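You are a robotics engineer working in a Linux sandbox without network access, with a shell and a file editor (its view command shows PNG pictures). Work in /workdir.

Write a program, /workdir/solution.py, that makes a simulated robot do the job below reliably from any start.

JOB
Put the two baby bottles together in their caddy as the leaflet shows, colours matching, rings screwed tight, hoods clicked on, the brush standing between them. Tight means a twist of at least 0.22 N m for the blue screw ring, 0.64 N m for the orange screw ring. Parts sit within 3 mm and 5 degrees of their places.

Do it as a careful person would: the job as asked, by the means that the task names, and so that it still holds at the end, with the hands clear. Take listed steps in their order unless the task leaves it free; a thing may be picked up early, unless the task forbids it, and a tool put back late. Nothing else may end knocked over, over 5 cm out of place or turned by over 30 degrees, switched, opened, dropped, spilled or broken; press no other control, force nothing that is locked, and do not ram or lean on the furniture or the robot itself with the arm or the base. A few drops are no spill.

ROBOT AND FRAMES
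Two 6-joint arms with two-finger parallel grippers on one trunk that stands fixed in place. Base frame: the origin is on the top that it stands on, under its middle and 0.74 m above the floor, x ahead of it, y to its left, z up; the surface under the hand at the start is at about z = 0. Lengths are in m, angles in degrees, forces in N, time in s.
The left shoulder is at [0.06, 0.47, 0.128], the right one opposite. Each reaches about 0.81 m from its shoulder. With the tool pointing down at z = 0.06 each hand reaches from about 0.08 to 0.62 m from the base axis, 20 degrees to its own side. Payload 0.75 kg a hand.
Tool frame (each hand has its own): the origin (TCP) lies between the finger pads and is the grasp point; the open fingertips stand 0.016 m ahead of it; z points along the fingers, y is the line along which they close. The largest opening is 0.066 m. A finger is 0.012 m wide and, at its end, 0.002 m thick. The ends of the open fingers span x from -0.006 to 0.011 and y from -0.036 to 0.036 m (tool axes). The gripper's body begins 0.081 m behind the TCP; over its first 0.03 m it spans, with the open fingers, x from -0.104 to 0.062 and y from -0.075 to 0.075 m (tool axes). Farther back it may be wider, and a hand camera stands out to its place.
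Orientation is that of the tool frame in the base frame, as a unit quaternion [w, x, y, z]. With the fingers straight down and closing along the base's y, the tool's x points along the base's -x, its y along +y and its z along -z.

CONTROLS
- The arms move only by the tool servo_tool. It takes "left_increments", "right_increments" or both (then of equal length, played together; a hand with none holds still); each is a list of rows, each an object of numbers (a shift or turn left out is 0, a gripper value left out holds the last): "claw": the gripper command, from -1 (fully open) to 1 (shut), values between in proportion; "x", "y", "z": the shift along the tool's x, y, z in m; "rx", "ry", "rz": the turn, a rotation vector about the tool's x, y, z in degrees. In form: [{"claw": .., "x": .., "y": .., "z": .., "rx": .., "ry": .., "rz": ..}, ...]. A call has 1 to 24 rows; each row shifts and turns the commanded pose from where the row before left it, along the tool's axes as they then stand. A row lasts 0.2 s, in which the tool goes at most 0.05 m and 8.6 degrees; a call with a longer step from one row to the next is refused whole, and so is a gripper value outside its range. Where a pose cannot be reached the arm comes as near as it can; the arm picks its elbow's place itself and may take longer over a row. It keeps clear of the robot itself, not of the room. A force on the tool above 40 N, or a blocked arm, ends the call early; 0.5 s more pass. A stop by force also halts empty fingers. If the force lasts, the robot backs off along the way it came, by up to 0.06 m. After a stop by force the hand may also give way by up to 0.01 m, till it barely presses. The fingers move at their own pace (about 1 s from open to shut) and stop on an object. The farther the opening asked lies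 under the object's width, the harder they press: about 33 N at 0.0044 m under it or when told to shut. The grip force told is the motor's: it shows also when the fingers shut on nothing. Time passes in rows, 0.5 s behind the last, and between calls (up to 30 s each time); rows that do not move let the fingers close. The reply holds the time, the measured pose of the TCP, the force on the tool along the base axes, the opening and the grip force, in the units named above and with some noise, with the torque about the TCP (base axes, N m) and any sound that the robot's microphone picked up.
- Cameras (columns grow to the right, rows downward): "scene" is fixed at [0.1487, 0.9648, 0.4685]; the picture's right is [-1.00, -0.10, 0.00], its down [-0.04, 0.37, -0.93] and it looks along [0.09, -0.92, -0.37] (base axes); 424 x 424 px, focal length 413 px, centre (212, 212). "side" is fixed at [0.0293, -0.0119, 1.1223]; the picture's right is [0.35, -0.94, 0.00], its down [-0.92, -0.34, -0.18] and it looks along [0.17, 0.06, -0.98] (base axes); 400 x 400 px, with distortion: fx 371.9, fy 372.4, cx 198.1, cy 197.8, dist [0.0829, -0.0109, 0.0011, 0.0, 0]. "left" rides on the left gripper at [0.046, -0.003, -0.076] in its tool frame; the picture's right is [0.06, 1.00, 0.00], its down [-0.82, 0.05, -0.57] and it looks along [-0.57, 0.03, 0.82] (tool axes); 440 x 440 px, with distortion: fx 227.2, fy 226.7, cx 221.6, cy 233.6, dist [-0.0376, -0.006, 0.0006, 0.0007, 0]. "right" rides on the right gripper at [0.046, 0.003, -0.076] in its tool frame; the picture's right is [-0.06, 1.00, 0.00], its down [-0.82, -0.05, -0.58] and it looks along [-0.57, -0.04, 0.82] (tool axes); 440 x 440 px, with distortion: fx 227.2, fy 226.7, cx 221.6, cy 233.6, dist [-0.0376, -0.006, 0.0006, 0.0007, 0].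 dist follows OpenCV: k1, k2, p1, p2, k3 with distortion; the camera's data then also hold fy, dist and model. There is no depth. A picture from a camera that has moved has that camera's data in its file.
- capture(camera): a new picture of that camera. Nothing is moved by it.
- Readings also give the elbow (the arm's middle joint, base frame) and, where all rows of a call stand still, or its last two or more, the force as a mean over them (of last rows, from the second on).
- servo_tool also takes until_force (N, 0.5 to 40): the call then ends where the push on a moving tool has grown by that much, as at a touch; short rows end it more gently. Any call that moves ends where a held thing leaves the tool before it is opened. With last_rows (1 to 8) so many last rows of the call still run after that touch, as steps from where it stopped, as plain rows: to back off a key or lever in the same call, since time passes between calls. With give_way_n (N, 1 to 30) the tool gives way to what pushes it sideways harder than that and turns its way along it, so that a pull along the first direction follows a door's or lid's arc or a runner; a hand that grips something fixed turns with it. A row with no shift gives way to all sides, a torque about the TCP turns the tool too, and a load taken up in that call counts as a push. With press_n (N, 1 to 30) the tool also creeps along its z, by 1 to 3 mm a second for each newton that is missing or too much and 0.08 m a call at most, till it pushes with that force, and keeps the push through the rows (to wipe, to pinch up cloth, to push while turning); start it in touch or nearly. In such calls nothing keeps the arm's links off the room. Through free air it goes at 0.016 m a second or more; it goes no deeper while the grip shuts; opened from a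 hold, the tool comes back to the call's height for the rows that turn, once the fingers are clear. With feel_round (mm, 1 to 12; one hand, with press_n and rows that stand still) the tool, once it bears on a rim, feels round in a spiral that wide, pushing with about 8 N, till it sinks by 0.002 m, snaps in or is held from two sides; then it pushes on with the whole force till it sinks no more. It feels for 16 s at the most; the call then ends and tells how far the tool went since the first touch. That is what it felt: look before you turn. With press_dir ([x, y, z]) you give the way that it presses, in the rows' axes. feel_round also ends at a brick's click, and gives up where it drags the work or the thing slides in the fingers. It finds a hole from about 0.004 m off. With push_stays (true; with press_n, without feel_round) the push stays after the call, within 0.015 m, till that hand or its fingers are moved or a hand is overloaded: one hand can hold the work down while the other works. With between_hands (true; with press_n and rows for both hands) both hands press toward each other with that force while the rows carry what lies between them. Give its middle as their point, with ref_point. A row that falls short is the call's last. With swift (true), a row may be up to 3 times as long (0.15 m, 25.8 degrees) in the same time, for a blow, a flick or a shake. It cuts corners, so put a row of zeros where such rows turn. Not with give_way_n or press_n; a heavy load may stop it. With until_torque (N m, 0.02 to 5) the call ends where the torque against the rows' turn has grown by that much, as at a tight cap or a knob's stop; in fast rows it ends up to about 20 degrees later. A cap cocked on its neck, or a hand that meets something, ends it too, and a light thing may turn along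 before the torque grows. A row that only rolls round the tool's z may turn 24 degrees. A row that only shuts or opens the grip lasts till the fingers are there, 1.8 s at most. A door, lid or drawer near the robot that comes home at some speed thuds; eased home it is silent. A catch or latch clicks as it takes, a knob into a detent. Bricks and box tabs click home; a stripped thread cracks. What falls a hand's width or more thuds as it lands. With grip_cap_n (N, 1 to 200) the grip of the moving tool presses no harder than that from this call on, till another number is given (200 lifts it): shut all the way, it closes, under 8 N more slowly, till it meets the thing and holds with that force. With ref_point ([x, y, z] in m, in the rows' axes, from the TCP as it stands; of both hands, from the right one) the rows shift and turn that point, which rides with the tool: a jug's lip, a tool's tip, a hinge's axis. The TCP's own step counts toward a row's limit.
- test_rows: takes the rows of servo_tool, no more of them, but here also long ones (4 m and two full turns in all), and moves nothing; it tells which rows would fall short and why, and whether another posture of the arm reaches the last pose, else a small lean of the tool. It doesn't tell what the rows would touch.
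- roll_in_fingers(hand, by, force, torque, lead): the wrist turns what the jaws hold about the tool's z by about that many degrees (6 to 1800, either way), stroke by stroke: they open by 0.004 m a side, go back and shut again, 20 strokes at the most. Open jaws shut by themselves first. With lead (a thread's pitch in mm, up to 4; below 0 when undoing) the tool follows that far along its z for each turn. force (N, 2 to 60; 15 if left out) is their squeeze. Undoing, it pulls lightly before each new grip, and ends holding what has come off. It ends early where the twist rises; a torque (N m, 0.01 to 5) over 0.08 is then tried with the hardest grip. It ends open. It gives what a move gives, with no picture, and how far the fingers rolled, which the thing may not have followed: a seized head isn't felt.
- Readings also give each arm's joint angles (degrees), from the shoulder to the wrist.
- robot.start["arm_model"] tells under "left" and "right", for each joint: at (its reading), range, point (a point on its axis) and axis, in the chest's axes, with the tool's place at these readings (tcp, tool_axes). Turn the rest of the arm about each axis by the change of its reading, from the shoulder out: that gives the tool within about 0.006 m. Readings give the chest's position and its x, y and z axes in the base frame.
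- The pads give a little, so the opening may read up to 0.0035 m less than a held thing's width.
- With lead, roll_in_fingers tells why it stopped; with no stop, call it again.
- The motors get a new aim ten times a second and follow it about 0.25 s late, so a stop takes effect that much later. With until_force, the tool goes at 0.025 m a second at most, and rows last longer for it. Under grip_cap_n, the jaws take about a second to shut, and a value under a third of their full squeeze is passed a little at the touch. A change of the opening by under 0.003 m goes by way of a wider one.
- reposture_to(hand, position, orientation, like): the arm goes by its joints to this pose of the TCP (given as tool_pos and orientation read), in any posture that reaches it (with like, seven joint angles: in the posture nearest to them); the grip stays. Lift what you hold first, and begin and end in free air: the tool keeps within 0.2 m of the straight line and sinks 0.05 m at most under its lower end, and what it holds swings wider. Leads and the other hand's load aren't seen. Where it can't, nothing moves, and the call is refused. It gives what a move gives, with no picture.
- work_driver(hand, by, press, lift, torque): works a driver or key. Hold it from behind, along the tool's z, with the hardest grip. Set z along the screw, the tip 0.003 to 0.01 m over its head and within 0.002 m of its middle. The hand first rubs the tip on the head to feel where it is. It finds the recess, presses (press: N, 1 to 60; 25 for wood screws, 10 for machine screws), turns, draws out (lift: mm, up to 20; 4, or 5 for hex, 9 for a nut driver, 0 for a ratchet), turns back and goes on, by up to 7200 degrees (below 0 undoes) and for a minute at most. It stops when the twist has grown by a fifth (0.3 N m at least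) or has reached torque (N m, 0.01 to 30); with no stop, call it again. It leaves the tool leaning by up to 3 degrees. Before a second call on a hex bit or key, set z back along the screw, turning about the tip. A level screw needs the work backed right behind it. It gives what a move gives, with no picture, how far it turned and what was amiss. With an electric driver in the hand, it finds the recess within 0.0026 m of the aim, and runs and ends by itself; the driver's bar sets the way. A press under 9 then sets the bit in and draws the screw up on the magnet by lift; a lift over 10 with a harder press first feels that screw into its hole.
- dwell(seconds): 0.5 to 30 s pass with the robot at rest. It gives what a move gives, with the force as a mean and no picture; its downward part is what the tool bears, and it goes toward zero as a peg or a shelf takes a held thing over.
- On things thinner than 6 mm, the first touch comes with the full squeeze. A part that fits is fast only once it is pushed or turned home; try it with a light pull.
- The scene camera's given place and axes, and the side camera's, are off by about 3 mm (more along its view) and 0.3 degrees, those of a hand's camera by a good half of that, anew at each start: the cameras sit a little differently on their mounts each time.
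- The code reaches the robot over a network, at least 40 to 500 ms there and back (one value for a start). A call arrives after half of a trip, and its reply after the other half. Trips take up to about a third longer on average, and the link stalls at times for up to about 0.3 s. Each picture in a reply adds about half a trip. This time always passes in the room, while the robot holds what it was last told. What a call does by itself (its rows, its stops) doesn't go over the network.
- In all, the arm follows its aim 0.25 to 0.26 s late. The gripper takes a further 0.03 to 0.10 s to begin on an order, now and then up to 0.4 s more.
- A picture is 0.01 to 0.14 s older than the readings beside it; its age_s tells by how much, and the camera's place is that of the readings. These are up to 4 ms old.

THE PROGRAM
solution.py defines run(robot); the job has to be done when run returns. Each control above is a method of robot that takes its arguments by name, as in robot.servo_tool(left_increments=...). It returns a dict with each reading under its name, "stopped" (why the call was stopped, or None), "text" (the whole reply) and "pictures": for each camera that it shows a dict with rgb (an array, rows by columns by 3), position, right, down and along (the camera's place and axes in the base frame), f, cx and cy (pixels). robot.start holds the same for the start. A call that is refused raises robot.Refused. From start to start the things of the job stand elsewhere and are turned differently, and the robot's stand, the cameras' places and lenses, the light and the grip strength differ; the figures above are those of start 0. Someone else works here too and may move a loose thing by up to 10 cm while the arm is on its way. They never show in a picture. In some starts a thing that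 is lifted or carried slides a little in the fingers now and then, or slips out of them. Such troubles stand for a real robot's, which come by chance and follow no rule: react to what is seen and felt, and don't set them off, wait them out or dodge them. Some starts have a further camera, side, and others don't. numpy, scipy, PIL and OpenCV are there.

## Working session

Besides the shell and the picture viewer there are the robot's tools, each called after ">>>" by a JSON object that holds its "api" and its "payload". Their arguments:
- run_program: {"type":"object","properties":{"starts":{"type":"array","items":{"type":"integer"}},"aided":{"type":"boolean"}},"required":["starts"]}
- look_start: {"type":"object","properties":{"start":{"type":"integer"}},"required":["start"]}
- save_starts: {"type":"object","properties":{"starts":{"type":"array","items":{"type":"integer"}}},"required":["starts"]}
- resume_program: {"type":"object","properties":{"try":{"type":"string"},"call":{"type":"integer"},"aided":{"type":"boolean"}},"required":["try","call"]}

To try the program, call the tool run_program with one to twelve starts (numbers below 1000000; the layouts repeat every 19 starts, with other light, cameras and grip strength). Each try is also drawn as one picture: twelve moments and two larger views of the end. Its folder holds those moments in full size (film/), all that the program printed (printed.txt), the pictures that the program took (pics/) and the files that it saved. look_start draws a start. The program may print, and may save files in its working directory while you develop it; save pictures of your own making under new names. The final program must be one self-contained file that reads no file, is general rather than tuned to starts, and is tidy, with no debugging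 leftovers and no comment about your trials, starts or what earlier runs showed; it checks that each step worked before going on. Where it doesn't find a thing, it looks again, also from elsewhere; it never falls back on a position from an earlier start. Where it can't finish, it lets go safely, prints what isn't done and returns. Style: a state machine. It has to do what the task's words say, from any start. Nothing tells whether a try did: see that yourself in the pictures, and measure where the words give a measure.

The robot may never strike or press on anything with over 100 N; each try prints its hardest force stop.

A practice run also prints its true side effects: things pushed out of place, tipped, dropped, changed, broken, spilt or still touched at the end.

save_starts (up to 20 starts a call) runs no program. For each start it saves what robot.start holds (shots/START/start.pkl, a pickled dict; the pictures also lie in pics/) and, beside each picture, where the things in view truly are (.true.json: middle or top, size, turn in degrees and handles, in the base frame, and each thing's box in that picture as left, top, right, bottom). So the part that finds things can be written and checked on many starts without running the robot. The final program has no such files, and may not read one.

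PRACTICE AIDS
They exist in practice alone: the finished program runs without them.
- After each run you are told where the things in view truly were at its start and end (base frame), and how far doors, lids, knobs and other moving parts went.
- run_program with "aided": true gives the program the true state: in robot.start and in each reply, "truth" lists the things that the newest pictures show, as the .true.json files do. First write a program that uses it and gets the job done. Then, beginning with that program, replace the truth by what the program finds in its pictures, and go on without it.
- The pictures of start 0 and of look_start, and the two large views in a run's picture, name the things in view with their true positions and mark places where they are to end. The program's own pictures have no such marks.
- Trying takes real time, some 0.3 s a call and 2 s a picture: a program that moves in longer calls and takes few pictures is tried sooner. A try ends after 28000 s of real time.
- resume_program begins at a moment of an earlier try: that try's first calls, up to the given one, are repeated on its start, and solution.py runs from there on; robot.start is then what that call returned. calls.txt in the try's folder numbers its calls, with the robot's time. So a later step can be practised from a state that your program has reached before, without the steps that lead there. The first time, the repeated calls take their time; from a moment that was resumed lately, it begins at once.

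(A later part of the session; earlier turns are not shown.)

View /workdir/v/a.png

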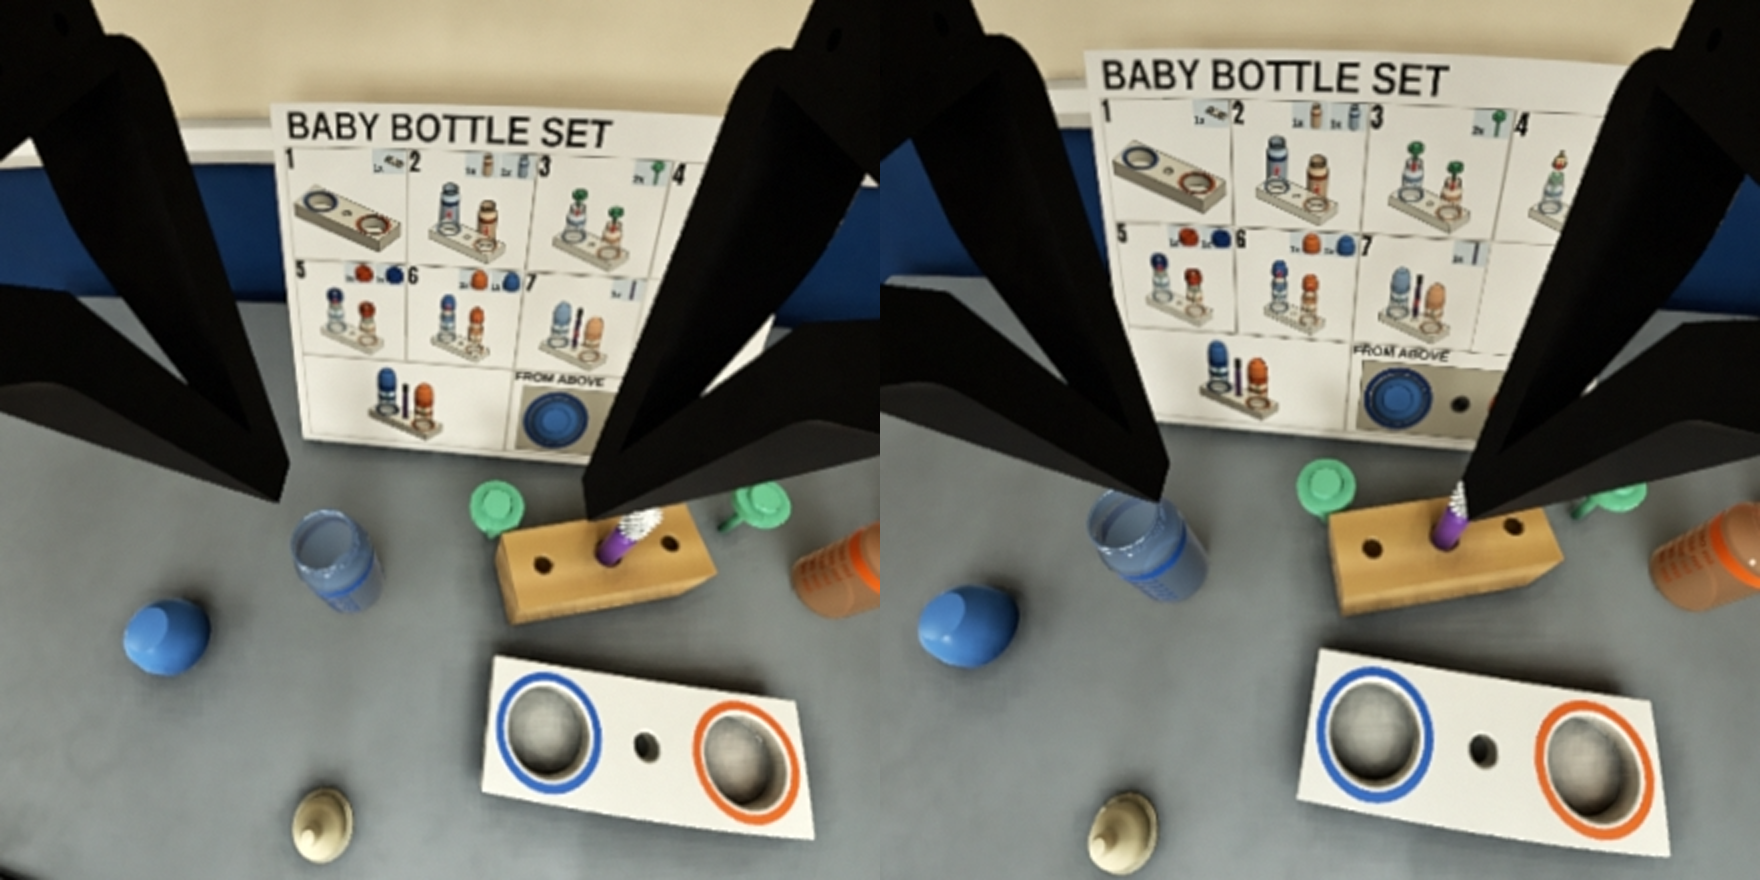

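View /workdir/runs/003_start0/film.png

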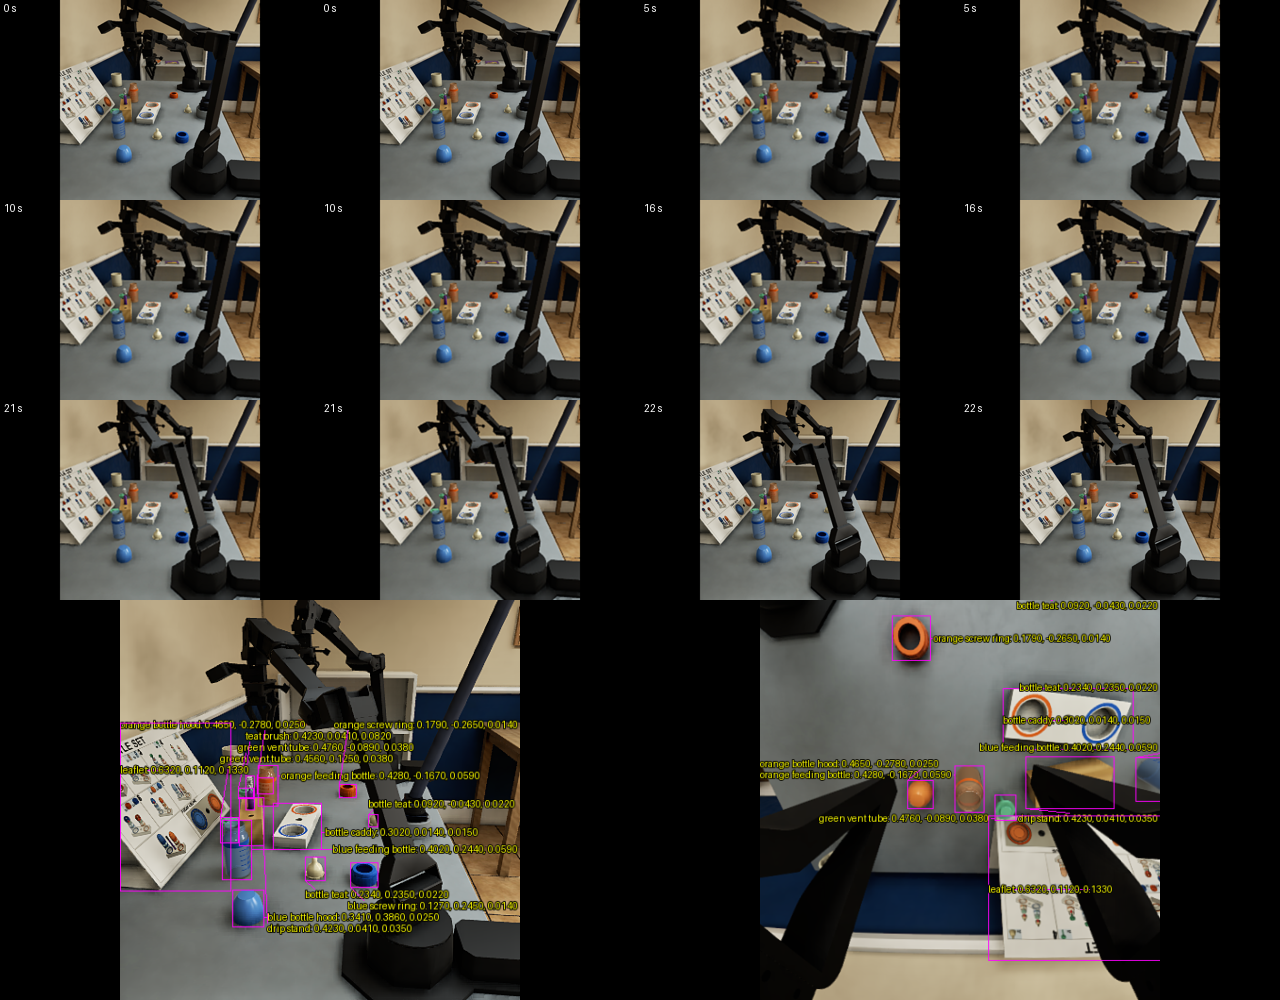

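```bash
mkdir -p /workdir/dev; cd /workdir; cat > dev/kin.py <<'E'
import numpy as np
from scipy.spatial.transform import Rotation as Rot
SH={'left':np.array([0.06,0.47,0.1279]),'right':np.array([0.06,-0.47,0.1279])}
L1=0.30585; A1=np.radians(11.22); L2=0.3; L3=0.1998
def Rq(q): return Rot.from_quat([q[1],q[2],q[3],q[0]]).as_matrix()
def rv(v): return Rot.from_rotvec(v).as_matrix()
def logR(R): return Rot.from_matrix(R).as_rotvec()
def Rx(a): c,s=np.cos(a),np.sin(a); return np.array([[1,0,0],[0,c,-s],[0,s,c]])
def Ry(a): c,s=np.cos(a),np.sin(a); return np.array([[c,0,s],[0,1,0],[-s,0,c]])
def Rz(a): c,s=np.cos(a),np.sin(a); return np.array([[c,-s,0],[s,c,0],[0,0,1]])
# own convention: q0 yaw about +z, q1 shoulder, q2 elbow, q3 forearm roll (+ about forearm), q4 pitch, q5 roll about tool z
SIGN={'left':np.array([-1,1,1,-1,1,-1.]),'right':np.array([1,1,1,1,1,1.])}
LO=np.radians([-175,-104,2,-175,-105,-175]); HI=np.radians([175,70,178,175,126,175])
def joints(r,h):
    j=np.array(r[h+'_joint angles'])[[0,1,3,4,5,6]]
    return np.radians(j)*SIGN[h]
def fk(h,q,full=False):
    R0=Rz(q[0]); s=SH[h]
    e=s+R0@Ry(q[1]+A1)@[0,0,L1]
    R2=R0@Ry(q[1]+q[2]); w=e+R2[:,2]*L2
    R4=R2@Rz(q[3])@Ry(q[4]); R=R4@Rz(q[5]); p=w+R[:,2]*L3
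    if full:
        ax=[np.array([0,0,1.]),R0[:,1],R0[:,1],R2[:,2],R4[:,1],R[:,2]]
        return p,R,ax,[s,s,e,w,w,w]
    return p,R
def jac(h,q):
    p,R,ax,pt=fk(h,q,True)
    return np.array([np.r_[np.cross(a,p-o),a] for a,o in zip(ax,pt)]).T
def ik(h,p,R,near=None):
    w=p-R[:,2]*L3-SH[h]
    q0=np.arctan2(w[1],w[0]); r=np.hypot(w[0],w[1]); d=np.hypot(r,w[2])
    c=(d*d-L1*L1-L2*L2)/(2*L1*L2)
    if abs(c)>1: return None
    b=np.arccos(c)
    a=np.arctan2(r,w[2])-np.arctan2(L2*np.sin(b),L1+L2*np.cos(b))
    q1=a-A1; q2=b+A1
    M=(Rz(q0)@Ry(q1+q2)).T@R
    q4=np.arccos(np.clip(M[2,2],-1,1)); q3=np.arctan2(M[1,2],M[0,2]); q5=np.arctan2(M[2,1],-M[2,0])
    q=np.array([q0,q1,q2,q3,q4,q5])
    if near is not None:
        wrap=lambda a:(a+np.pi)%(2*np.pi)-np.pi
        q_=np.array([q0,q1,q2,wrap(q3+np.pi),-q4,wrap(q5+np.pi)])
        if np.abs(q_-near).sum()<np.abs(q-near).sum(): q=q_
    return q
def ok(q,m=0): return q is not None and (q>LO+m).all() and (q<HI-m).all()
DOWN=np.diag([-1.,1,-1])
def down(yaw=0,pitch=0):
    "yaw deg about base z; pitch deg: tool z leans toward its heading (base +x at yaw 0)"
    return Rz(np.radians(yaw))@Ry(np.radians(-pitch))@DOWN
E
cat > dev/t1.py <<'E'
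import pickle,glob,numpy as np
from kin import *
for s in range(10):
    d=pickle.load(open(f'/workdir/shots/{s}/start.pkl','rb'))
    for h in ['left','right']:
        m=d['arm_model'][h]
        q=np.radians(np.array(m['at'])[[0,1,3,4,5,6]])*SIGN[h]
        p,R,ax,pt=fk(h,q,True)
        Rm=np.array(m['tool_axes']).T
        print(s,h,np.round((p-np.array(m['tcp'])-d['chest position'])*1000,2),np.round(np.degrees(logR(R.T@Rm)),2),'read',np.round((p-d[h+'_tool_pos'])*1000,2),'elb',np.round((pt[2]-d[h+'_elbow'])*1000,1), d['chest position'], m['point'][1], np.round(np.degrees(ik(h,p,R)-q),3).max())
for h in ['left']:
  for pitch in [0,10,20,30]:
    out=[]
    for z in np.arange(0.02,0.36,0.03):
        rs=[r for r in np.arange(0.05,0.8,0.002) if ok(ik(h,SH[h]*[1,1,0]+[r,0,z],down(0,pitch)),np.radians(1))]
        out.append(f'z{z:.2f}:{min(rs):.2f}-{max(rs):.3f}')
    print(pitch,' '.join(out))
E
cd dev; python3 t1.py
```

```text
0 left [-0.1  -0.03 -0.04] [-0.01 -0.04 -0.05] read [-0.2   0.07 -0.04] elb [ 3.1 -1.7 -0.3] [0.0, -0.0, 0.1279] [0.06, 0.47, 0.0] -0.0
0 right [-0.07  0.01 -0.07] [ 0.   -0.05  0.05] read [-0.17 -0.09 -0.07] elb [ 2.2 -0.8  0.3] [0.0, -0.0, 0.1279] [0.06, -0.47, 0.0] 0.0
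1 left [-0.3  -0.01 -0.31] [-0.   -0.04 -0.05] read [-0.1  -0.11 -0.11] elb [ 3.5 -1.2  2.3] [0.0002, 0.0, 0.1281] [0.06, 0.47, 0.0] 0.0
1 right [-0.29 -0.01 -0.28] [ 0.   -0.04  0.05] read [-0.09 -0.21 -0.18] elb [-0.3 -2.2  0.4] [0.0002, 0.0, 0.1281] [0.06, -0.47, 0.0] 0.0
2 left [-0.05  0.01 -0.08] [ 0.01 -0.05 -0.05] read [ 0.05  0.01 -0.08] elb [-0.3  0.1 -0.7] [-0.0001, -0.0, 0.1279] [0.06, 0.47, 0.0] 0.0
2 right [-0.02  0.    0.01] [ 0.01 -0.04  0.05] read [-0.12 -0.2  -0.09] elb [-1.9  0.8 -0. ] [-0.0001, -0.0, 0.1279] [0.06, -0.47, 0.0] 0.0
3 left [-0.26  0.12 -0.22] [-0.   -0.05 -0.04] read [-0.06 -0.08 -0.02] elb [-0.2  2.1  0.5] [0.0002, -0.0001, 0.128] [0.06, 0.47, 0.0] -0.0
3 right [-0.29  0.06 -0.1 ] [ 0.   -0.04  0.04] read [-0.29 -0.04 -0.1 ] elb [1.4 0.1 2.5] [0.0002, -0.0001, 0.128] [0.06, -0.47, 0.0] 0.0
4 left [-0.11 -0.02 -0.32] [ 0.   -0.05 -0.05] read [-0.01 -0.02 -0.12] elb [ 0.4  0.5 -0.6] [-0.0, 0.0, 0.1281] [0.06, 0.47, 0.0] 0.0
4 right [-0.1  -0.   -0.32] [-0.   -0.05  0.05] read [-0.1  -0.   -0.12] elb [-2.  -0.1  1.4] [-0.0, 0.0, 0.1281] [0.06, -0.47, 0.0] 0.0
5 left [-0.14  0.21 -0.26] [ 0.   -0.05 -0.04] read [-0.14  0.01 -0.26] elb [0.1 2.2 0.5] [0.0, -0.0002, 0.1281] [0.06, 0.47, 0.0] 0.0
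5 right [-0.05  0.1  -0.27] [-0.   -0.05  0.04] read [-0.05 -0.2  -0.17] elb [-1.1 -0.8  0.2] [0.0, -0.0002, 0.1281] [0.06, -0.47, 0.0] 0.0
6 left [-0.15  0.04 -0.29] [-0.   -0.05 -0.05] read [ 0.15 -0.06 -0.09] elb [ 2.7 -0.8 -1. ] [0.0001, 0.0, 0.1281] [0.06, 0.47, 0.0] 0.0
6 right [-0.19 -0.02 -0.28] [-0.   -0.05  0.04] read [-0.09 -0.02 -0.28] elb [-1.6 -2.2  1.8] [0.0001, 0.0, 0.1281] [0.06, -0.47, 0.0] -0.0
7 left [-0.14  0.03 -0.21] [ 0.   -0.05 -0.04] read [ 0.16 -0.07 -0.21] elb [ 0.2 -0.   1. ] [0.0, 0.0, 0.128] [0.06, 0.47, 0.0] 0.0
7 right [-0.13  0.   -0.21] [ 0.   -0.05  0.05] read [-0.23  0.2  -0.31] elb [ 0.3 -1.8  2.3] [0.0, 0.0, 0.128] [0.06, -0.47, 0.0] 0.0
8 left [-0.01  0.1   0.05] [ 0.   -0.05 -0.05] read [-0.01 -0.1   0.05] elb [-2.6  3.  -1.4] [-0.0001, -0.0001, 0.1278] [0.06, 0.47, 0.0] 0.0
8 right [-0.    0.08  0.01] [ 0.   -0.05  0.05] read [-0.1  -0.22 -0.19] elb [-0.7 -1.6 -0.2] [-0.0001, -0.0001, 0.1278] [0.06, -0.47, 0.0] -0.0
9 left [-0.13  0.02 -0.12] [-0.   -0.04 -0.05] read [-0.13 -0.28 -0.12] elb [ 0.8 -2.4 -2.7] [0.0, -0.0, 0.1279] [0.06, 0.47, 0.0] 0.0
9 right [-0.16  0.04 -0.06] [ 0.   -0.04  0.05] read [-0.06 -0.06 -0.26] elb [-0.4 -0.9 -1.1] [0.0, -0.0, 0.1279] [0.06, -0.47, 0.0] 0.0
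0 z0.02:0.05-0.598 z0.05:0.05-0.592 z0.08:0.05-0.586 z0.11:0.05-0.576 z0.14:0.05-0.566 z0.17:0.05-0.554 z0.20:0.05-0.540 z0.23:0.05-0.524 z0.26:0.05-0.506 z0.29:0.05-0.484 z0.32:0.05-0.458 z0.35:0.07-0.422
10 z0.02:0.05-0.632 z0.05:0.05-0.628 z0.08:0.05-0.620 z0.11:0.05-0.612 z0.14:0.05-0.602 z0.17:0.05-0.590 z0.20:0.05-0.576 z0.23:0.05-0.560 z0.26:0.05-0.542 z0.29:0.05-0.522 z0.32:0.05-0.498 z0.35:0.05-0.472
20 z0.02:0.07-0.668 z0.05:0.07-0.664 z0.08:0.07-0.656 z0.11:0.07-0.648 z0.14:0.07-0.640 z0.17:0.07-0.628 z0.20:0.07-0.614 z0.23:0.07-0.600 z0.26:0.07-0.582 z0.29:0.07-0.562 z0.32:0.07-0.540 z0.35:0.07-0.514
30 z0.02:0.14-0.700 z0.05:0.10-0.698 z0.08:0.10-0.692 z0.11:0.10-0.684 z0.14:0.10-0.676 z0.17:0.10-0.666 z0.20:0.10-0.652 z0.23:0.10-0.638 z0.26:0.10-0.622 z0.29:0.10-0.604 z0.32:0.10-0.582 z0.35:0.10-0.558
```

```bash
cd /workdir; cat > dev/harness.py <<'E'
import pickle, time, numpy as np
from kin import *
class Log:
    "wraps the robot; keeps every call and reply"
    def __init__(s,robot):
        s._r=robot; s.log=[('start',{},robot.start,None)]; s.start=robot.start; s.Refused=robot.Refused; s.last=robot.start; s.note=None
    def __getattr__(s,n):
        f=getattr(s._r,n)
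        def g(**k):
            r=f(**k); s.log.append((n,k,r,s.note))
            if 'time' in r and 'left_tool_pos' in r: s.last=r
            return r
        return g
    def save(s): pickle.dump(s.log,open('log.pkl','wb'))
def short(r,h):
    return f"t={r['time']:.1f} p={r[h+'_tool_pos']} q={r[h+'_orientation']} F={r[h+'_ft_force']} T={r[h+'_ft_torque']} gap={r[h+'_finger_gap']} gf={r[h+'_gripper_force']} j={r[h+'_joint angles']} stop={r['stopped']}"
class Arm:
    def __init__(s,rb,h):
        s.rb=rb; s.h=h; s.sync()
    def sync(s):
        s.p,s.R=s.meas()
    def meas(s):
        r=s.rb.last; return np.array(r[s.h+'_tool_pos']),Rq(r[s.h+'_orientation'])
    def rows(s,p,R,step=0.03,turn=7,claw=None):
        w=logR(s.R.T@R); d=np.array(p)-s.p
        n=max(1,int(np.ceil(max(np.linalg.norm(d)/step,np.degrees(np.linalg.norm(w))/turn))))
        out=[]; Rc=s.R
        for i in range(n):
            t=Rc.T@d/n; a=np.degrees(w/n)
            row=dict(x=t[0],y=t[1],z=t[2],rx=a[0],ry=a[1],rz=a[2])
            row={k:float(v) for k,v in row.items()}
            if claw is not None: row['claw']=claw
            out.append(row); Rc=Rc@rv(w/n)
        s.p=np.array(p,float); s.R=R
        return out
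    def go(s,p,R,step=0.03,turn=7,claw=None,hold=1,**k):
        rows=s.rows(p,R,step,turn,claw)+[{}]*hold
        for i in range(0,len(rows),24):
            s.rb.note=(s.h,s.p.copy(),s.R.copy())
            r=s.rb.servo_tool(**{s.h+'_increments':rows[i:i+24]},**k)
            if r['stopped']: print('STOP',r['stopped']); s.sync(); break
        return r
def truth(r,name):
    return [t for t in r['truth'] if name in t['name']]
E
cat > solution.py <<'E'
import sys; sys.path.insert(0,'/workdir/dev')
from harness import *
def run(robot):
    rb=Log(robot)
    try: main(rb)
    finally: rb.save()
def main(rb):
    A={h:Arm(rb,h) for h in ['left','right']}
    cad=np.array(truth(rb.start,'caddy')[0]['centre'])
    rng=np.random.default_rng(1)
    park={'left':[0.22,0.36,0.28],'right':[0.22,-0.36,0.28]}
    for h in A:
        a=A[h]; a.go([a.p[0],a.p[1],max(a.p[2],0.24)],a.R); a.go(park[h],down())
    for h,sg in (('left',1),('right',-1)):
        a=A[h]; n=0
        while n<16:
            p=np.array([rng.uniform(0.12,cad[0]+0.05),cad[1]+sg*rng.uniform(-0.02,0.25),rng.uniform(0.19,0.3)])
            yaw=np.degrees(np.arctan2(cad[1]-p[1],cad[0]-p[0]+0.15))+rng.uniform(-30,30)
            R=down(yaw,rng.uniform(-10,15))@Rx(np.radians(rng.uniform(-8,8)))
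            q=ik(h,p,R)
            if not ok(q,0.05) or q[2]<0.4: continue
            n+=1
            r=a.go(p,R); 
            print(h,np.round(p,4),short(r,h), r[h+'_elbow'])
            print('   cmd-meas joint',np.round(np.degrees(q-joints(r,h)),2))
            rb.capture(camera=h)
        a.go(park[h],down())
    rb.capture(camera='scene'); rb.capture(camera='side')
E
```

```text
(no output)
```

>>> {"api": "run_program", "payload": {"starts": [0,1,7], "aided": true}}

```text
start 0: the program ran to its end; ended at 93 s after 72 calls; force stops 0; side effects: none; picture: runs/004_start0/film.png
truly, at the start (base frame, m): bottle caddy middle [0.302, 0.014, 0.015], turned -94.0 degrees; blue feeding bottle middle [0.402, 0.244, 0.059], turned -108.0 degrees; green vent tube middle [0.456, 0.125, 0.038], turned 84.0 degrees; bottle teat middle [0.234, 0.235, 0.022], turned -96.0 degrees; orange feeding bottle middle [0.428, -0.167, 0.059], turned 155.0 degrees; green vent tube middle [0.476, -0.089, 0.038], turned -93.0 degrees; bottle teat middle [0.092, -0.043, 0.022], turned -161.0 degrees; teat brush middle [0.423, 0.041, 0.082], turned -76.0 degrees; blue screw ring middle [0.127, 0.245, 0.014], turned 82.0 degrees; blue bottle hood middle [0.341, 0.386, 0.025], turned -40.0 degrees; orange screw ring middle [0.179, -0.265, 0.014], turned -74.0 degrees; orange bottle hood middle [0.465, -0.278, 0.025], turned 5.0 degrees; drip stand middle [0.423, 0.041, 0.035], turned -76.0 degrees; leaflet middle [0.632, 0.112, 0.133], turned -92.0 degrees
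truly, at the end (base frame, m): bottle caddy middle [0.302, 0.014, 0.015], turned -94.0 degrees; blue feeding bottle middle [0.402, 0.244, 0.059], turned -108.0 degrees; green vent tube middle [0.456, 0.125, 0.038], turned 84.0 degrees; bottle teat middle [0.234, 0.235, 0.022], turned -96.0 degrees; orange feeding bottle middle [0.428, -0.167, 0.059], turned 155.0 degrees; green vent tube middle [0.476, -0.089, 0.038], turned -93.0 degrees; bottle teat middle [0.092, -0.043, 0.022], turned -161.0 degrees; teat brush middle [0.423, 0.041, 0.082], turned -76.0 degrees; blue screw ring middle [0.127, 0.245, 0.014], turned 82.0 degrees; blue bottle hood middle [0.341, 0.386, 0.025], turned -40.0 degrees; orange screw ring middle [0.179, -0.265, 0.014], turned -74.0 degrees; orange bottle hood middle [0.465, -0.278, 0.025], turned 5.0 degrees
=0.0659 gf=0.0 j=[78.2, 14.0, 0.0, 76.4, -5.9, 95.0, 40.3] stop=None [0.0889, -0.3427, 0.404]
   cmd-meas joint [-0.09 -0.29 -1.7   0.3   1.74  0.32]
right [ 0.2651 -0.1533  0.2474] t=73.2 p=[0.2646, -0.1509, 0.2363] q=[0.014, -0.263, 0.963, -0.059] F=[2.1, 2.3, 0.6] T=[0.01, -0.03, -0.01] gap=0.0659 gf=0.1 j=[60.4, 6.2, 0.0, 80.9, -5.9, 96.5, 29.4] stop=None [0.1073, -0.3896, 0.4188]
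   cmd-meas joint [-0.12 -0.23 -1.76 -0.22  1.97 -0.2 ]
right [ 0.1667 -0.2328  0.2734] t=75.3 p=[0.1668, -0.233, 0.2661] q=[0.05, -0.28, 0.958, 0.035] F=[1.5, 1.7, 1.7] T=[-0.04, -0.01, -0.02] gap=0.0659 gf=0.1 j=[67.2, -22.7, 0.0, 105.7, -1.9, 90.4, 34.5] stop=None [0.037, -0.5286, 0.4295]
   cmd-meas joint [ 0.02  0.58 -1.97  0.03  1.94 -0.  ]
right [ 0.2085 -0.102   0.1918] t=77.5 p=[0.2095, -0.1063, 0.1876] q=[0.115, -0.222, 0.967, 0.056] F=[-1.2, -2.8, -0.3] T=[-0.05, 0.02, 0.0] gap=0.0659 gf=0.0 j=[71.6, -1.1, 0.0, 100.4, -8.5, 68.5, 48.0] stop=None [0.0784, -0.4191, 0.4283]
   cmd-meas joint [ 0.44  0.55 -1.54 -0.04  1.04  0.65]
right [ 0.2936 -0.0856  0.213 ] t=79.8 p=[0.2922, -0.0871, 0.2082] q=[-0.085, -0.466, 0.88, -0.013] F=[-2.9, -3.9, -2.2] T=[0.03, -0.05, -0.07] gap=0.0659 gf=0.1 j=[57.2, 25.1, 0.0, 59.0, 3.6, 105.0, 2.0] stop=None [0.1565, -0.3154, 0.3731]
   cmd-meas joint [ 0.06  0.95 -2.41 -0.17  1.87 -0.2 ]
right [ 0.2041 -0.1714  0.1929] t=81.9 p=[0.2071, -0.1722, 0.1852] q=[-0.006, -0.291, 0.957, 0.004] F=[1.8, 2.5, -0.5] T=[0.01, 0.0, 0.07] gap=0.0659 gf=0.1 j=[63.2, -4.4, 0.0, 103.4, 0.8, 81.2, 29.2] stop=None [0.0761, -0.4397, 0.432]
   cmd-meas joint [ 0.63 -0.14 -1.39 -0.12  1.76  0.94]
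right [ 0.1496 -0.0261  0.2518] t=84.2 p=[0.1495, -0.0298, 0.247] q=[0.086, -0.008, 0.996, -0.014] F=[0.1, -3.6, -1.5] T=[0.05, 0.06, 0.07] gap=0.0659 gf=0.1 j=[82.9, 18.8, 0.0, 61.5, -10.2, 99.8, 80.2] stop=None [0.0809, -0.3178, 0.3922]
   cmd-meas joint [ 0.05  1.22 -2.91  0.06  1.75  0.06]
right [ 0.3198 -0.1637  0.2562] t=86.9 p=[0.3198, -0.1616, 0.2485] q=[0.064, -0.349, 0.933, 0.065] F=[2.3, 2.5, 1.7] T=[-0.03, 0.01, -0.05] gap=0.0659 gf=0.0 j=[48.4, 1.9, 0.0, 84.5, 3.1, 83.8, 7.3] stop=None [0.1087, -0.416, 0.4252]
   cmd-meas joint [-0.03 -0.27 -1.22 -0.43  1.29  0.12]
right [ 0.1374 -0.226   0.2494] t=89.3 p=[0.1384, -0.2276, 0.2447] q=[0.038, -0.452, 0.891, 0.002] F=[1.6, 2.5, 0.6] T=[0.02, 0.01, 0.03] gap=0.0659 gf=0.0 j=[74.5, -21.8, 0.0, 108.9, -3.0, 89.8, 20.5] stop=None [0.0472, -0.5214, 0.425]
   cmd-meas joint [ 0.09  0.82 -1.64  0.18  1.53  0.24]

start 1: the program ran to its end; ended at 94 s after 72 calls; force stops 0; side effects: none; picture: runs/004_start1/film.png
truly, at the start (base frame, m): bottle caddy middle [0.259, -0.048, 0.015], turned -89.0 degrees; blue feeding bottle middle [0.377, 0.107, 0.059], turned 6.0 degrees; green vent tube middle [0.395, 0.0, 0.049], turned 68.0 degrees; bottle teat middle [0.027, 0.202, 0.022], turned -101.0 degrees; orange feeding bottle middle [0.402, -0.255, 0.059], turned -104.0 degrees; green vent tube middle [0.471, 0.056, 0.038], turned -174.0 degrees; bottle teat middle [0.156, -0.161, 0.022], turned -45.0 degrees; teat brush middle [0.39, -0.087, 0.082], turned -110.0 degrees; blue screw ring middle [0.248, 0.157, 0.014], turned 22.0 degrees; blue bottle hood middle [0.35, 0.219, 0.025], turned 95.0 degrees; orange screw ring middle [0.254, -0.34, 0.014], turned 129.0 degrees; orange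 bottle hood middle [0.409, -0.34, 0.025], turned 72.0 degrees; drip stand middle [0.39, -0.087, 0.035], turned -110.0 degrees; leaflet middle [0.623, -0.01, 0.133], turned -93.0 degrees
truly, at the end (base frame, m): bottle caddy middle [0.259, -0.048, 0.015], turned -89.0 degrees; blue feeding bottle middle [0.377, 0.107, 0.059], turned 6.0 degrees; green vent tube middle [0.395, 0.0, 0.049], turned 68.0 degrees; bottle teat middle [0.027, 0.202, 0.022], turned -101.0 degrees; orange feeding bottle middle [0.402, -0.255, 0.059], turned -104.0 degrees; green vent tube middle [0.471, 0.056, 0.038], turned -174.0 degrees; bottle teat middle [0.156, -0.161, 0.022], turned -45.0 degrees; teat brush middle [0.39, -0.087, 0.082], turned -110.0 degrees; blue screw ring middle [0.248, 0.157, 0.014], turned 22.0 degrees; blue bottle hood middle [0.35, 0.219, 0.025], turned 95.0 degrees; orange screw ring middle [0.254, -0.34, 0.014], turned 129.0 degrees; orange bottle hood middle [0.409, -0.34, 0.025], turned 72.0 degrees; drip stand middle [0.39, -0.087, 0.035], turned -110.0 degrees
0.0662 gf=0.0 j=[56.9, 9.6, 0.0, 81.1, 2.8, 98.6, -0.8] stop=None [0.1188, -0.3783, 0.4147]
   cmd-meas joint [-0.39  0.98 -1.27  0.08  0.65 -0.5 ]
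right [ 0.3088 -0.0988  0.2834] t=72.0 p=[0.3084, -0.1033, 0.2829] q=[0.089, -0.284, 0.955, 0.009] F=[-2.2, -3.2, -1.3] T=[-0.05, 0.05, 0.04] gap=0.0662 gf=0.1 j=[58.6, 12.5, 0.0, 63.8, -6.1, 95.6, 24.5] stop=None [0.1263, -0.3655, 0.4076]
   cmd-meas joint [ 0.37  0.82 -1.37 -0.21  0.35  0.32]
right [ 0.1885 -0.2334  0.1929] t=74.7 p=[0.1891, -0.234, 0.1934] q=[-0.003, -0.311, 0.951, 0.002] F=[0.6, 2.1, 1.0] T=[-0.03, 0.0, -0.05] gap=0.0662 gf=0.1 j=[61.0, -16.4, 0.0, 114.0, 0.4, 82.6, 24.7] stop=None [0.0462, -0.4949, 0.4364]
   cmd-meas joint [ 0.02  0.23 -0.19  0.23  0.25 -0.63]
right [ 0.1441 -0.0881  0.2518] t=77.2 p=[0.1448, -0.0921, 0.2506] q=[0.089, -0.014, 0.996, -0.012] F=[-0.5, -2.8, -2.6] T=[0.03, 0.06, 0.06] gap=0.0662 gf=0.0 j=[82.6, 5.2, 0.0, 79.9, -10.3, 94.7, 80.1] stop=None [0.0678, -0.3851, 0.4201]
   cmd-meas joint [ 0.03  0.94 -1.56  0.32  0.83 -0.15]
right [ 0.2828 -0.2257  0.2562] t=79.9 p=[0.2821, -0.2265, 0.2568] q=[0.07, -0.354, 0.93, 0.064] F=[2.3, 2.2, 1.6] T=[-0.04, 0.04, -0.05] gap=0.0662 gf=0.0 j=[45.6, -12.3, 0.0, 98.7, 3.4, 83.3, 3.8] stop=None [0.0553, -0.4741, 0.4347]
   cmd-meas joint [ 0.01  0.52 -0.56 -0.03  0.54 -0.48]
right [ 0.1342 -0.288   0.2494] t=82.4 p=[0.133, -0.2892, 0.2501] q=[0.042, -0.48, 0.876, 0.003] F=[0.9, 0.3, 1.0] T=[0.02, -0.05, 0.04] gap=0.0662 gf=0.1 j=[71.1, -33.5, 0.0, 116.3, -3.0, 93.5, 13.4] stop=None [0.0204, -0.5789, 0.4098]
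   cmd-meas joint [-0.79  0.99 -0.66  0.54  0.61 -0.84]
right [ 0.1264 -0.0784  0.2642] t=85.3 p=[0.1277, -0.0817, 0.2645] q=[-0.039, -0.093, 0.992, -0.07] F=[-0.4, -3.2, -2.6] T=[0.04, -0.04, 0.04] gap=0.0662 gf=0.1 j=[79.1, 14.1, 0.0, 64.9, 2.2, 110.0, 68.9] stop=None [0.084, -0.3409, 0.407]
   cmd-meas joint [-0.19  0.62 -0.85  0.91  0.15  0.09]
right [ 0.1492 -0.1658  0.2058] t=87.6 p=[0.1476, -0.1648, 0.2062] q=[-0.038, -0.316, 0.947, 0.039] F=[0.9, 3.6, 1.1] T=[-0.03, 0.0, 0.0] gap=0.0662 gf=0.0 j=[70.1, -8.3, 0.0, 103.9, 6.2, 83.7, 32.6] stop=None [0.0612, -0.4552, 0.436]
   cmd-meas joint [-0.59  0.05 -0.1   0.44  0.29 -1.03]
right [ 0.1287 -0.0752  0.2111] t=89.9 p=[0.1286, -0.0783, 0.2117] q=[0.021, -0.066, 0.996, -0.063] F=[-0.2, -3.9, -2.3] T=[0.01, 0.04, 0.04] gap=0.0662 gf=0.2 j=[82.0, 12.0, 0.0, 77.9, -3.8, 96.8, 74.1] stop=None [0.0746, -0.3512, 0.4072]
   cmd-meas joint [-0.26  0.66 -0.87  0.54  0.19 -0.25]

start 7: the program ran to its end; ended at 81 s after 72 calls; force stops 0; side effects: none; picture: runs/004_start7/film.png
truly, at the start (base frame, m): bottle caddy middle [0.23, 0.031, 0.015], turned -90.0 degrees; blue feeding bottle middle [0.305, 0.217, 0.059], turned -100.0 degrees; green vent tube middle [0.301, 0.115, 0.014], turned 46.0 degrees; bottle teat middle [0.381, 0.307, 0.022], turned -85.0 degrees; orange feeding bottle middle [0.32, -0.088, 0.059], turned -97.0 degrees; green vent tube middle [0.109, 0.222, 0.038], turned -92.0 degrees; bottle teat middle [0.355, -0.197, 0.022], turned 9.0 degrees; teat brush middle [0.364, 0.048, 0.082], turned -104.0 degrees; blue screw ring middle [0.151, 0.322, 0.014], turned 100.0 degrees; blue bottle hood middle [0.274, 0.365, 0.025], turned 101.0 degrees; orange screw ring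 middle [0.121, -0.14, 0.014], turned -57.0 degrees; orange bottle hood middle [0.277, -0.247, 0.025], turned 104.0 degrees; drip stand middle [0.364, 0.048, 0.035], turned -104.0 degrees; leaflet middle [0.564, 0.102, 0.133], turned -88.0 degrees
truly, at the end (base frame, m): bottle caddy middle [0.23, 0.031, 0.015], turned -90.0 degrees; blue feeding bottle middle [0.305, 0.217, 0.059], turned -100.0 degrees; green vent tube middle [0.301, 0.115, 0.014], turned 46.0 degrees; bottle teat middle [0.381, 0.307, 0.022], turned -85.0 degrees; orange feeding bottle middle [0.32, -0.088, 0.059], turned -97.0 degrees; green vent tube middle [0.109, 0.222, 0.038], turned -92.0 degrees; bottle teat middle [0.355, -0.197, 0.022], turned 9.0 degrees; teat brush middle [0.364, 0.048, 0.082], turned -104.0 degrees; blue screw ring middle [0.151, 0.322, 0.014], turned 100.0 degrees; blue bottle hood middle [0.274, 0.365, 0.025], turned 101.0 degrees; orange screw ring middle [0.121, -0.14, 0.014], turned -57.0 degrees; orange bottle hood middle [0.277, -0.247, 0.025], turned 104.0 degrees; drip stand middle [0.364, 0.048, 0.035], turned -104.0 degrees
gf=0.1 j=[62.2, -5.6, 0.0, 98.1, 5.8, 84.4, -1.4] stop=None [0.0721, -0.4435, 0.4348]
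   cmd-meas joint [-0.05 -0.23 -0.09 -0.11  0.4  -0.1 ]
right [ 0.2744 -0.0574  0.2225] t=64.1 p=[0.2735, -0.0602, 0.2265] q=[-0.036, -0.505, 0.861, -0.056] F=[-2.2, -4.8, -1.5] T=[0.02, 0.0, 0.01] gap=0.0662 gf=0.1 j=[63.8, 27.6, 0.0, 51.3, -3.2, 108.1, 2.1] stop=None [0.1427, -0.2988, 0.364]
   cmd-meas joint [ 0.18  0.74 -0.55 -0.32 -0.15  0.01]
right [ 0.1501 -0.055   0.2155] t=66.0 p=[0.1487, -0.052, 0.2124] q=[0.021, -0.35, 0.934, -0.065] F=[0.7, 4.4, 2.3] T=[-0.07, 0.06, 0.04] gap=0.0662 gf=0.2 j=[80.7, 17.1, 0.0, 70.4, -5.8, 97.7, 39.0] stop=None [0.0877, -0.3265, 0.3984]
   cmd-meas joint [-0.26 -0.65  0.33  0.05  0.12 -0.09]
right [ 0.22   -0.1363  0.2474] t=67.7 p=[0.2209, -0.1334, 0.2449] q=[0.019, -0.296, 0.953, -0.058] F=[1.6, 3.5, 1.8] T=[-0.01, -0.03, -0.05] gap=0.0662 gf=0.1 j=[67.6, 5.2, 0.0, 80.7, -6.0, 97.9, 32.5] stop=None [0.0921, -0.3891, 0.4226]
   cmd-meas joint [-0.06 -0.46  0.04  0.07  0.5  -0.45]
right [ 0.1522 -0.2158  0.2734] t=69.4 p=[0.1516, -0.2147, 0.2732] q=[0.048, -0.333, 0.941, 0.034] F=[1.3, 2.8, 2.0] T=[-0.03, -0.02, 0.05] gap=0.0662 gf=0.1 j=[71.7, -20.3, 0.0, 102.4, -1.9, 91.5, 32.4] stop=None [0.0427, -0.5199, 0.4308]
   cmd-meas joint [-0.44  0.05 -0.2   0.28  0.43 -0.26]
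right [ 0.181  -0.085   0.1918] t=71.5 p=[0.182, -0.0893, 0.1904] q=[0.112, -0.257, 0.958, 0.061] F=[-0.7, -3.1, -1.2] T=[-0.06, 0.02, 0.04] gap=0.0662 gf=0.0 j=[76.1, 0.0, 0.0, 98.5, -8.3, 69.2, 48.1] stop=None [0.0765, -0.4087, 0.4256]
   cmd-meas joint [ 0.36  0.68 -1.12 -0.15  0.54  0.15]
right [ 0.2397 -0.0686  0.213 ] t=73.7 p=[0.2383, -0.0685, 0.2149] q=[-0.085, -0.493, 0.866, -0.015] F=[-1.4, -4.7, -2.2] T=[0.02, -0.05, -0.05] gap=0.0662 gf=0.1 j=[64.2, 23.0, 0.0, 61.1, 4.1, 105.0, 5.6] stop=None [0.1375, -0.3166, 0.3805]
   cmd-meas joint [-0.08  0.31 -0.12 -0.09 -0.01 -0.15]
right [ 0.2798 -0.0198  0.2834] t=75.6 p=[0.2791, -0.0233, 0.2847] q=[0.089, -0.285, 0.954, 0.01] F=[-2.1, -5.6, -3.1] T=[0.02, 0.02, 0.04] gap=0.0662 gf=0.1 j=[66.7, 28.5, 0.0, 38.3, -7.3, 105.6, 31.0] stop=None [0.1359, -0.2895, 0.3621]
   cmd-meas joint [ 0.2   1.3  -1.94 -0.36  0.78  0.21]
right [ 0.178  -0.1544  0.1929] t=77.9 p=[0.1816, -0.1546, 0.189] q=[-0.006, -0.332, 0.943, 0.0] F=[1.0, 3.0, 0.7] T=[-0.01, -0.02, -0.04] gap=0.0662 gf=0.1 j=[68.6, -3.2, 0.0, 101.3, 0.5, 82.4, 29.7] stop=None [0.0747, -0.4298, 0.4315]
   cmd-meas joint [ 0.5  -0.34 -0.42  0.17  0.69 -0.04]
```

```bash
cd /workdir; ls runs; cut -c1-330 runs/*start1/printed.txt | head -40
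```

```text
003_start0
004_start0
004_start1
004_start7
left [0.2167 0.1886 0.2059] t=10.0 p=[0.2176, 0.1918, 0.2048] q=[-0.012, 0.202, 0.979, 0.02] F=[-1.1, 2.2, -0.6] T=[0.02, 0.05, 0.04] gap=0.0663 gf=0.0 j=[60.8, -5.5, 0.0, 100.9, -0.5, 87.3, 37.4] stop=None [0.0732, 0.4422, 0.432]
   cmd-meas joint [ 0.13  0.28 -0.59 -0.83  0.11  0.76]
left [0.2764 0.0425 0.2505] t=12.5 p=[0.2783, 0.0446, 0.249] q=[0.063, 0.514, 0.854, -0.035] F=[-1.3, 3.6, -1.2] T=[-0.02, 0.02, 0.01] gap=0.0663 gf=0.1 j=[63.0, 19.1, 0.0, 60.4, -0.4, 92.2, 0.8] stop=None [0.1326, 0.3334, 0.392]
   cmd-meas joint [ 0.09 -0.16 -0.   -0.97 -0.38  0.54]
left [0.1823 0.1449 0.2234] t=14.8 p=[0.1866, 0.1423, 0.2192] q=[-0.044, 0.368, 0.928, 0.042] F=[0.0, -3.0, 0.4] T=[-0.06, -0.02, -0.02] gap=0.0663 gf=0.1 j=[68.6, 3.1, 0.0, 88.2, 0.5, 95.7, 25.4] stop=None [0.0865, 0.4008, 0.4236]
   cmd-meas joint [ 0.05 -0.98  0.4  -0.95  0.25  0.05]
left [0.1585 0.0028 0.2725] t=17.3 p=[0.1611, 0.0048, 0.2695] q=[0.009, 0.216, 0.974, -0.063] F=[-0.5, 4.1, -2.6] T=[0.01, -0.03, -0.01] gap=0.0663 gf=0.0 j=[76.8, 21.0, 0.0, 53.3, 2.3, 98.8, 52.2] stop=None [0.0976, 0.311, 0.39]
   cmd-meas joint [-0.03  0.15 -0.74 -0.77  0.1  -0.52]
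left [0.3018 0.1277 0.2495] t=20.0 p=[0.3012, 0.1284, 0.2507] q=[-0.082, 0.581, 0.81, -0.018] F=[-3.0, 3.1, -2.6] T=[-0.02, 0.01, 0.02] gap=0.0663 gf=0.0 j=[52.5, 18.5, 0.0, 61.1, 4.9, 108.8, -17.6] stop=None [0.1531, 0.3497, 0.3939]
   cmd-meas joint [ 0.15  0.01  0.21 -0.45 -0.54  0.32]
left [0.1275 0.0747 0.2405] t=22.7 p=[0.1274, 0.0722, 0.2341] q=[0.029, 0.424, 0.904, -0.056] F=[1.4, -2.8, 1.0] T=[0.04, 0.01, -0.05] gap=0.0663 gf=0.0 j=[79.9, 3.7, 0.0, 84.6, 1.1, 84.6, 29.6] stop=None [0.0741, 0.393, 0.4227]
   cmd-meas joint [ 0.56 -1.04  0.17 -0.86 -0.05  0.42]
left [0.2321 0.0022 0.2824] t=25.0 p=[0.2294, 0.0024, 0.2802] q=[0.024, 0.141, 0.989, -0.031] F=[-1.6, 4.7, -2.9] T=[-0.04, 0.03, -0.07] gap=0.0663 gf=0.1 j=[70.4, 32.6, 0.0, 31.5, -0.8, 111.4, 53.9] stop=None [0.1301, 0.2703, 0.3499]
   cmd-meas joint [ 0.64  0.3  -0.93 -0.91  0.22 -0.53]
left [0.148  0.1533 0.2652] t=27.5 p=[0.1506, 0.1527, 0.2625] q=[-0.045, 0.17, 0.984, -0.024] F=[1.5, -3.1, 1.7] T=[0.02, -0.01, 0.04] gap=0.0663 gf=0.0 j=[70.5, -5.4, 0.0, 89.8, 5.9, 95.7, 51.4] stop=None [0.0679, 0.4414, 0.4325]
   cmd-meas joint [ 0.33 -0.53  0.21 -1.23 -0.16  0.71]
left [0.1607 0.1046 0.2786] t=29.4 p=[0.1606, 0.1079, 0.2756] q=[-0.047, 0.031, 0.998, 0.008] F=[-0.8, 2.4, -2.4] T=[-0.04, 0.03, -0.03] gap=0.0663 gf=0.0 j=[71.9, 5.8, 0.0, 73.8, 4.9, 103.0, 69.3] stop=None [0.0885, 0.3859, 0.4204]
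   cmd-meas joint [ 0.29  0.73 -1.47 -0.93  0.7   0.2 ]
left [0.2891 0.0461 0.2548] t=32.7 p=[0.287, 0.0474, 0.2523] q=[0.017, 0.549, 0.832, -0.074] F=[-2.4, 2.7, -1.7] T=[0.01, 0.01, 0.06] gap=0.0663 gf=0.0 j=[58.9, 22.0, 0.0, 55.3, 6.9, 97.3, -6.8] stop=None [0.1464, 0.3262, 0.3843]
   cmd-meas joint [ 0.44  0.35 -0.97 -0.78  0.14  0.42]
left [0.2763 0.1711 0.2626] t=34.9 p=[0.2746, 0.1689, 0.2611] q=[0.087, 0.598, 0.796, -0.013] F=[1.0, -2.5, 1.4] T=[0.05, 0.08, 0.01] gap=0.0663 gf=0.1 j=[55.4, -4.4, 0.0, 89.4, -1.7, 85.1, -18.4] stop=None [0.0805, 0.4408, 0.4329]
   cmd-meas joint [ 0.56 -0.29  0.04 -0.35 -0.06  0.45]
left [0.14   0.103  0.2318] t=38.0 p=[0.1421, 0.1056, 0.2308] q=[0.063, 0.135, 0.989, 0.008] F=[-0.1, 1.8, -1.1] T=[0.04, 0.04, -0.02] gap=0.0663 gf=0.1 j=[81.1, 1.7, 0.0, 87.7, -7.2, 89.4, 65.5] stop=None [0.0744, 0.3996, 0.4277]
   cmd-meas joint [ 0.09  0.18 -0.45 -0.98 -0.18  0.22]
left [0.2839 0.1027 0.2791] t=40.7 p=[0.2821, 0.1024, 0.279] q=[0.051, 0.495, 0.867, 0.029] F=[-1.9, 2.6, -1.8] T=[-0.03, 0.01, 0.06] gap=0.0663 gf=0.1 j=[61.6, 13.2, 0.0, 63.2, -6.0, 100.4, 0.9] stop=None [0.1196, 0.3581, 0.4071]
   cmd-meas joint [ 0.68 -0.02 -0.14 -0.99 -0.17  0.67]
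left [0.2309 0.1587 0.2699] t=42.6 p=[0.2343, 0.1566, 0.266] q=[0.018, 0.48, 0.877, 0.02] F=[1.6, -2.8, 1.2] T=[0.0, -0.03, -0.03] gap=0.0663 gf=0.0 j=[62.6, 0.0, 0.0, 82.8, -3.1, 96.8, 4.8] stop=None [0.0863, 0.4192, 0.4268]
   cmd-meas joint [ 0.11 -1.01  0.42 -0.87 -0.04 -0.08]
left [ 0.1407 -0.0131  0.2212] t=45.3 p=[0.1415, -0.012, 0.2194] q=[-0.013, 0.162, 0.987, 0.001] F=[-1.4, 3.9, -1.4] T=[-0.04, -0.03, -0.02] gap=0.0663 gf=0.0 j=[79.9, 28.8, 0.0, 50.4, 1.4, 101.5, 61.4] stop=None [0.0968, 0.2753, 0.3636]
   cmd-meas joint [ 0.41 -0.35  0.1  -1.14 -0.47 -0.05]
left [0.3036 0.1412 0.277 ] t=48.2 p=[0.3042, 0.1382, 0.272] q=[0.013, 0.386, 0.92, -0.062] F=[0.6, -0.6, 0.0] T=[0.01, -0.05, -0.02] gap=0.0663 gf=0.0 j=[51.0, 7.9, 0.0, 71.9, 5.6, 95.6, 6.1] stop=None [0.1214, 0.3919, 0.4188]
   cmd-meas joint [ 0.57 -1.03  0.46 -0.65 -0.35  0.41]
right [ 0.2503 -0.1631  0.1985] t=53.6 p=[0.2492, -0.166, 0.1995] q=[-0.053, -0.297, 0.953, 0.036] F=[-2.4, -2.4, -1.9] T=[-0.03, 0.0, -0.05] gap=0.0662 gf=0.0 j=[54.2, 1.4, 0.0, 94.1, 7.0, 86.9, 18.9] stop=None [0.099, -0.4176, 0.4264]
   cmd-meas joint [ 0.08  0.68 -0.64  0.09  0.08 -0.17]
right [ 0.2156 -0.24    0.2225] t=55.7 p=[0.2144, -0.2389, 0.2228] q=[0.004, -0.506, 0.861, 0.058] F=[1.6, 2.1, 1.1] T=[0.03, -0.01, -0.02] gap=0.0662 gf=0.0 j=[51.9, -17.3, 0.0, 109.4, 6.1, 85.1, -9.4] stop=None [0.0369, -0.4941, 0.4296]
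   cmd-meas joint [-0.33  0.37 -0.32 -0.03  0.59 -0.45]
right [ 0.3024 -0.1364  0.2225] t=58.0 p=[0.303, -0.1399, 0.2237] q=[-0.034, -0.504, 0.861, -0.057] F=[-2.6, -3.6, -2.6] T=[0.03, 0.03, 0.05] gap=0.0662 gf=0.0 j=[55.7, 14.4, 0.0, 72.1, -4.3, 99.8, -5.4] stop=None [0.1348, -0.3609, 0.4057]
   cmd-meas joint [ 0.36  0.67 -0.66 -0.02  0.25  0.23]
right [ 0.1555 -0.134   0.2155] t=60.4 p=[0.1566, -0.1328, 0.2151] q=[0.023, -0.336, 0.939, -0.065] F=[1.1, 4.3, 0.7] T=[-0.05, 0.05, 0.03] gap=0.0662 gf=0.1 j=[77.5, 1.6, 0.0, 91.0, -6.1, 92.4, 38.2] stop=None [0.0761, -0.4061, 0.4278]
   cmd-meas joint [-0.05 -0.35  0.23  0.29  0.02  0.03]
```

```bash
cd /workdir; cat > dev/mont.py <<'E'
import sys,cv2,numpy as np,pickle
def mont(ims,cols,size=None,out='/workdir/v/a.png',labels=None):
    o=[]
    for i,im in enumerate(ims):
        im=np.ascontiguousarray(im)
        if size: im=cv2.resize(im,(size,int(size*im.shape[0]/im.shape[1])),interpolation=cv2.INTER_CUBIC)
        else: im=im.copy()
        if labels is not None: cv2.putText(im,str(labels[i]),(4,16),0,0.55,(255,255,0),1,cv2.LINE_AA)
        o.append(im)
    while len(o)%cols: o.append(np.zeros_like(o[0]))
    cv2.imwrite(out,np.vstack([np.hstack(o[i:i+cols]) for i in range(0,len(o),cols)])[...,::-1])
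def pics(run):
    log=pickle.load(open(f'/workdir/runs/{run}/log.pkl','rb')); out=[]; last=log[0][2]
    for i,(n,k,r,note) in enumerate(log):
        if 'left_tool_pos' in r: last=r
        if n=='capture': out.append((i,k['camera'],r['pictures'][k['camera']],last,r))
    return out
if __name__=='__main__':
    P=pics(sys.argv[1]); idx=eval(sys.argv[2]) if len(sys.argv)>2 else range(len(P))
    cols=int(sys.argv[3]) if len(sys.argv)>3 else 4; size=int(sys.argv[4]) if len(sys.argv)>4 else 440
    mont([P[i][2]['rgb'][::-1,::-1] if P[i][1] in('left','right') else P[i][2]['rgb'] for i in idx],cols,size,labels=[f'{i} c{P[i][0]} {P[i][1]}' for i in idx])
E
python3 dev/mont.py 004_start7 "[0,1,2,3,16,17,18,19]" 4 440
```

```text
(no output)
```

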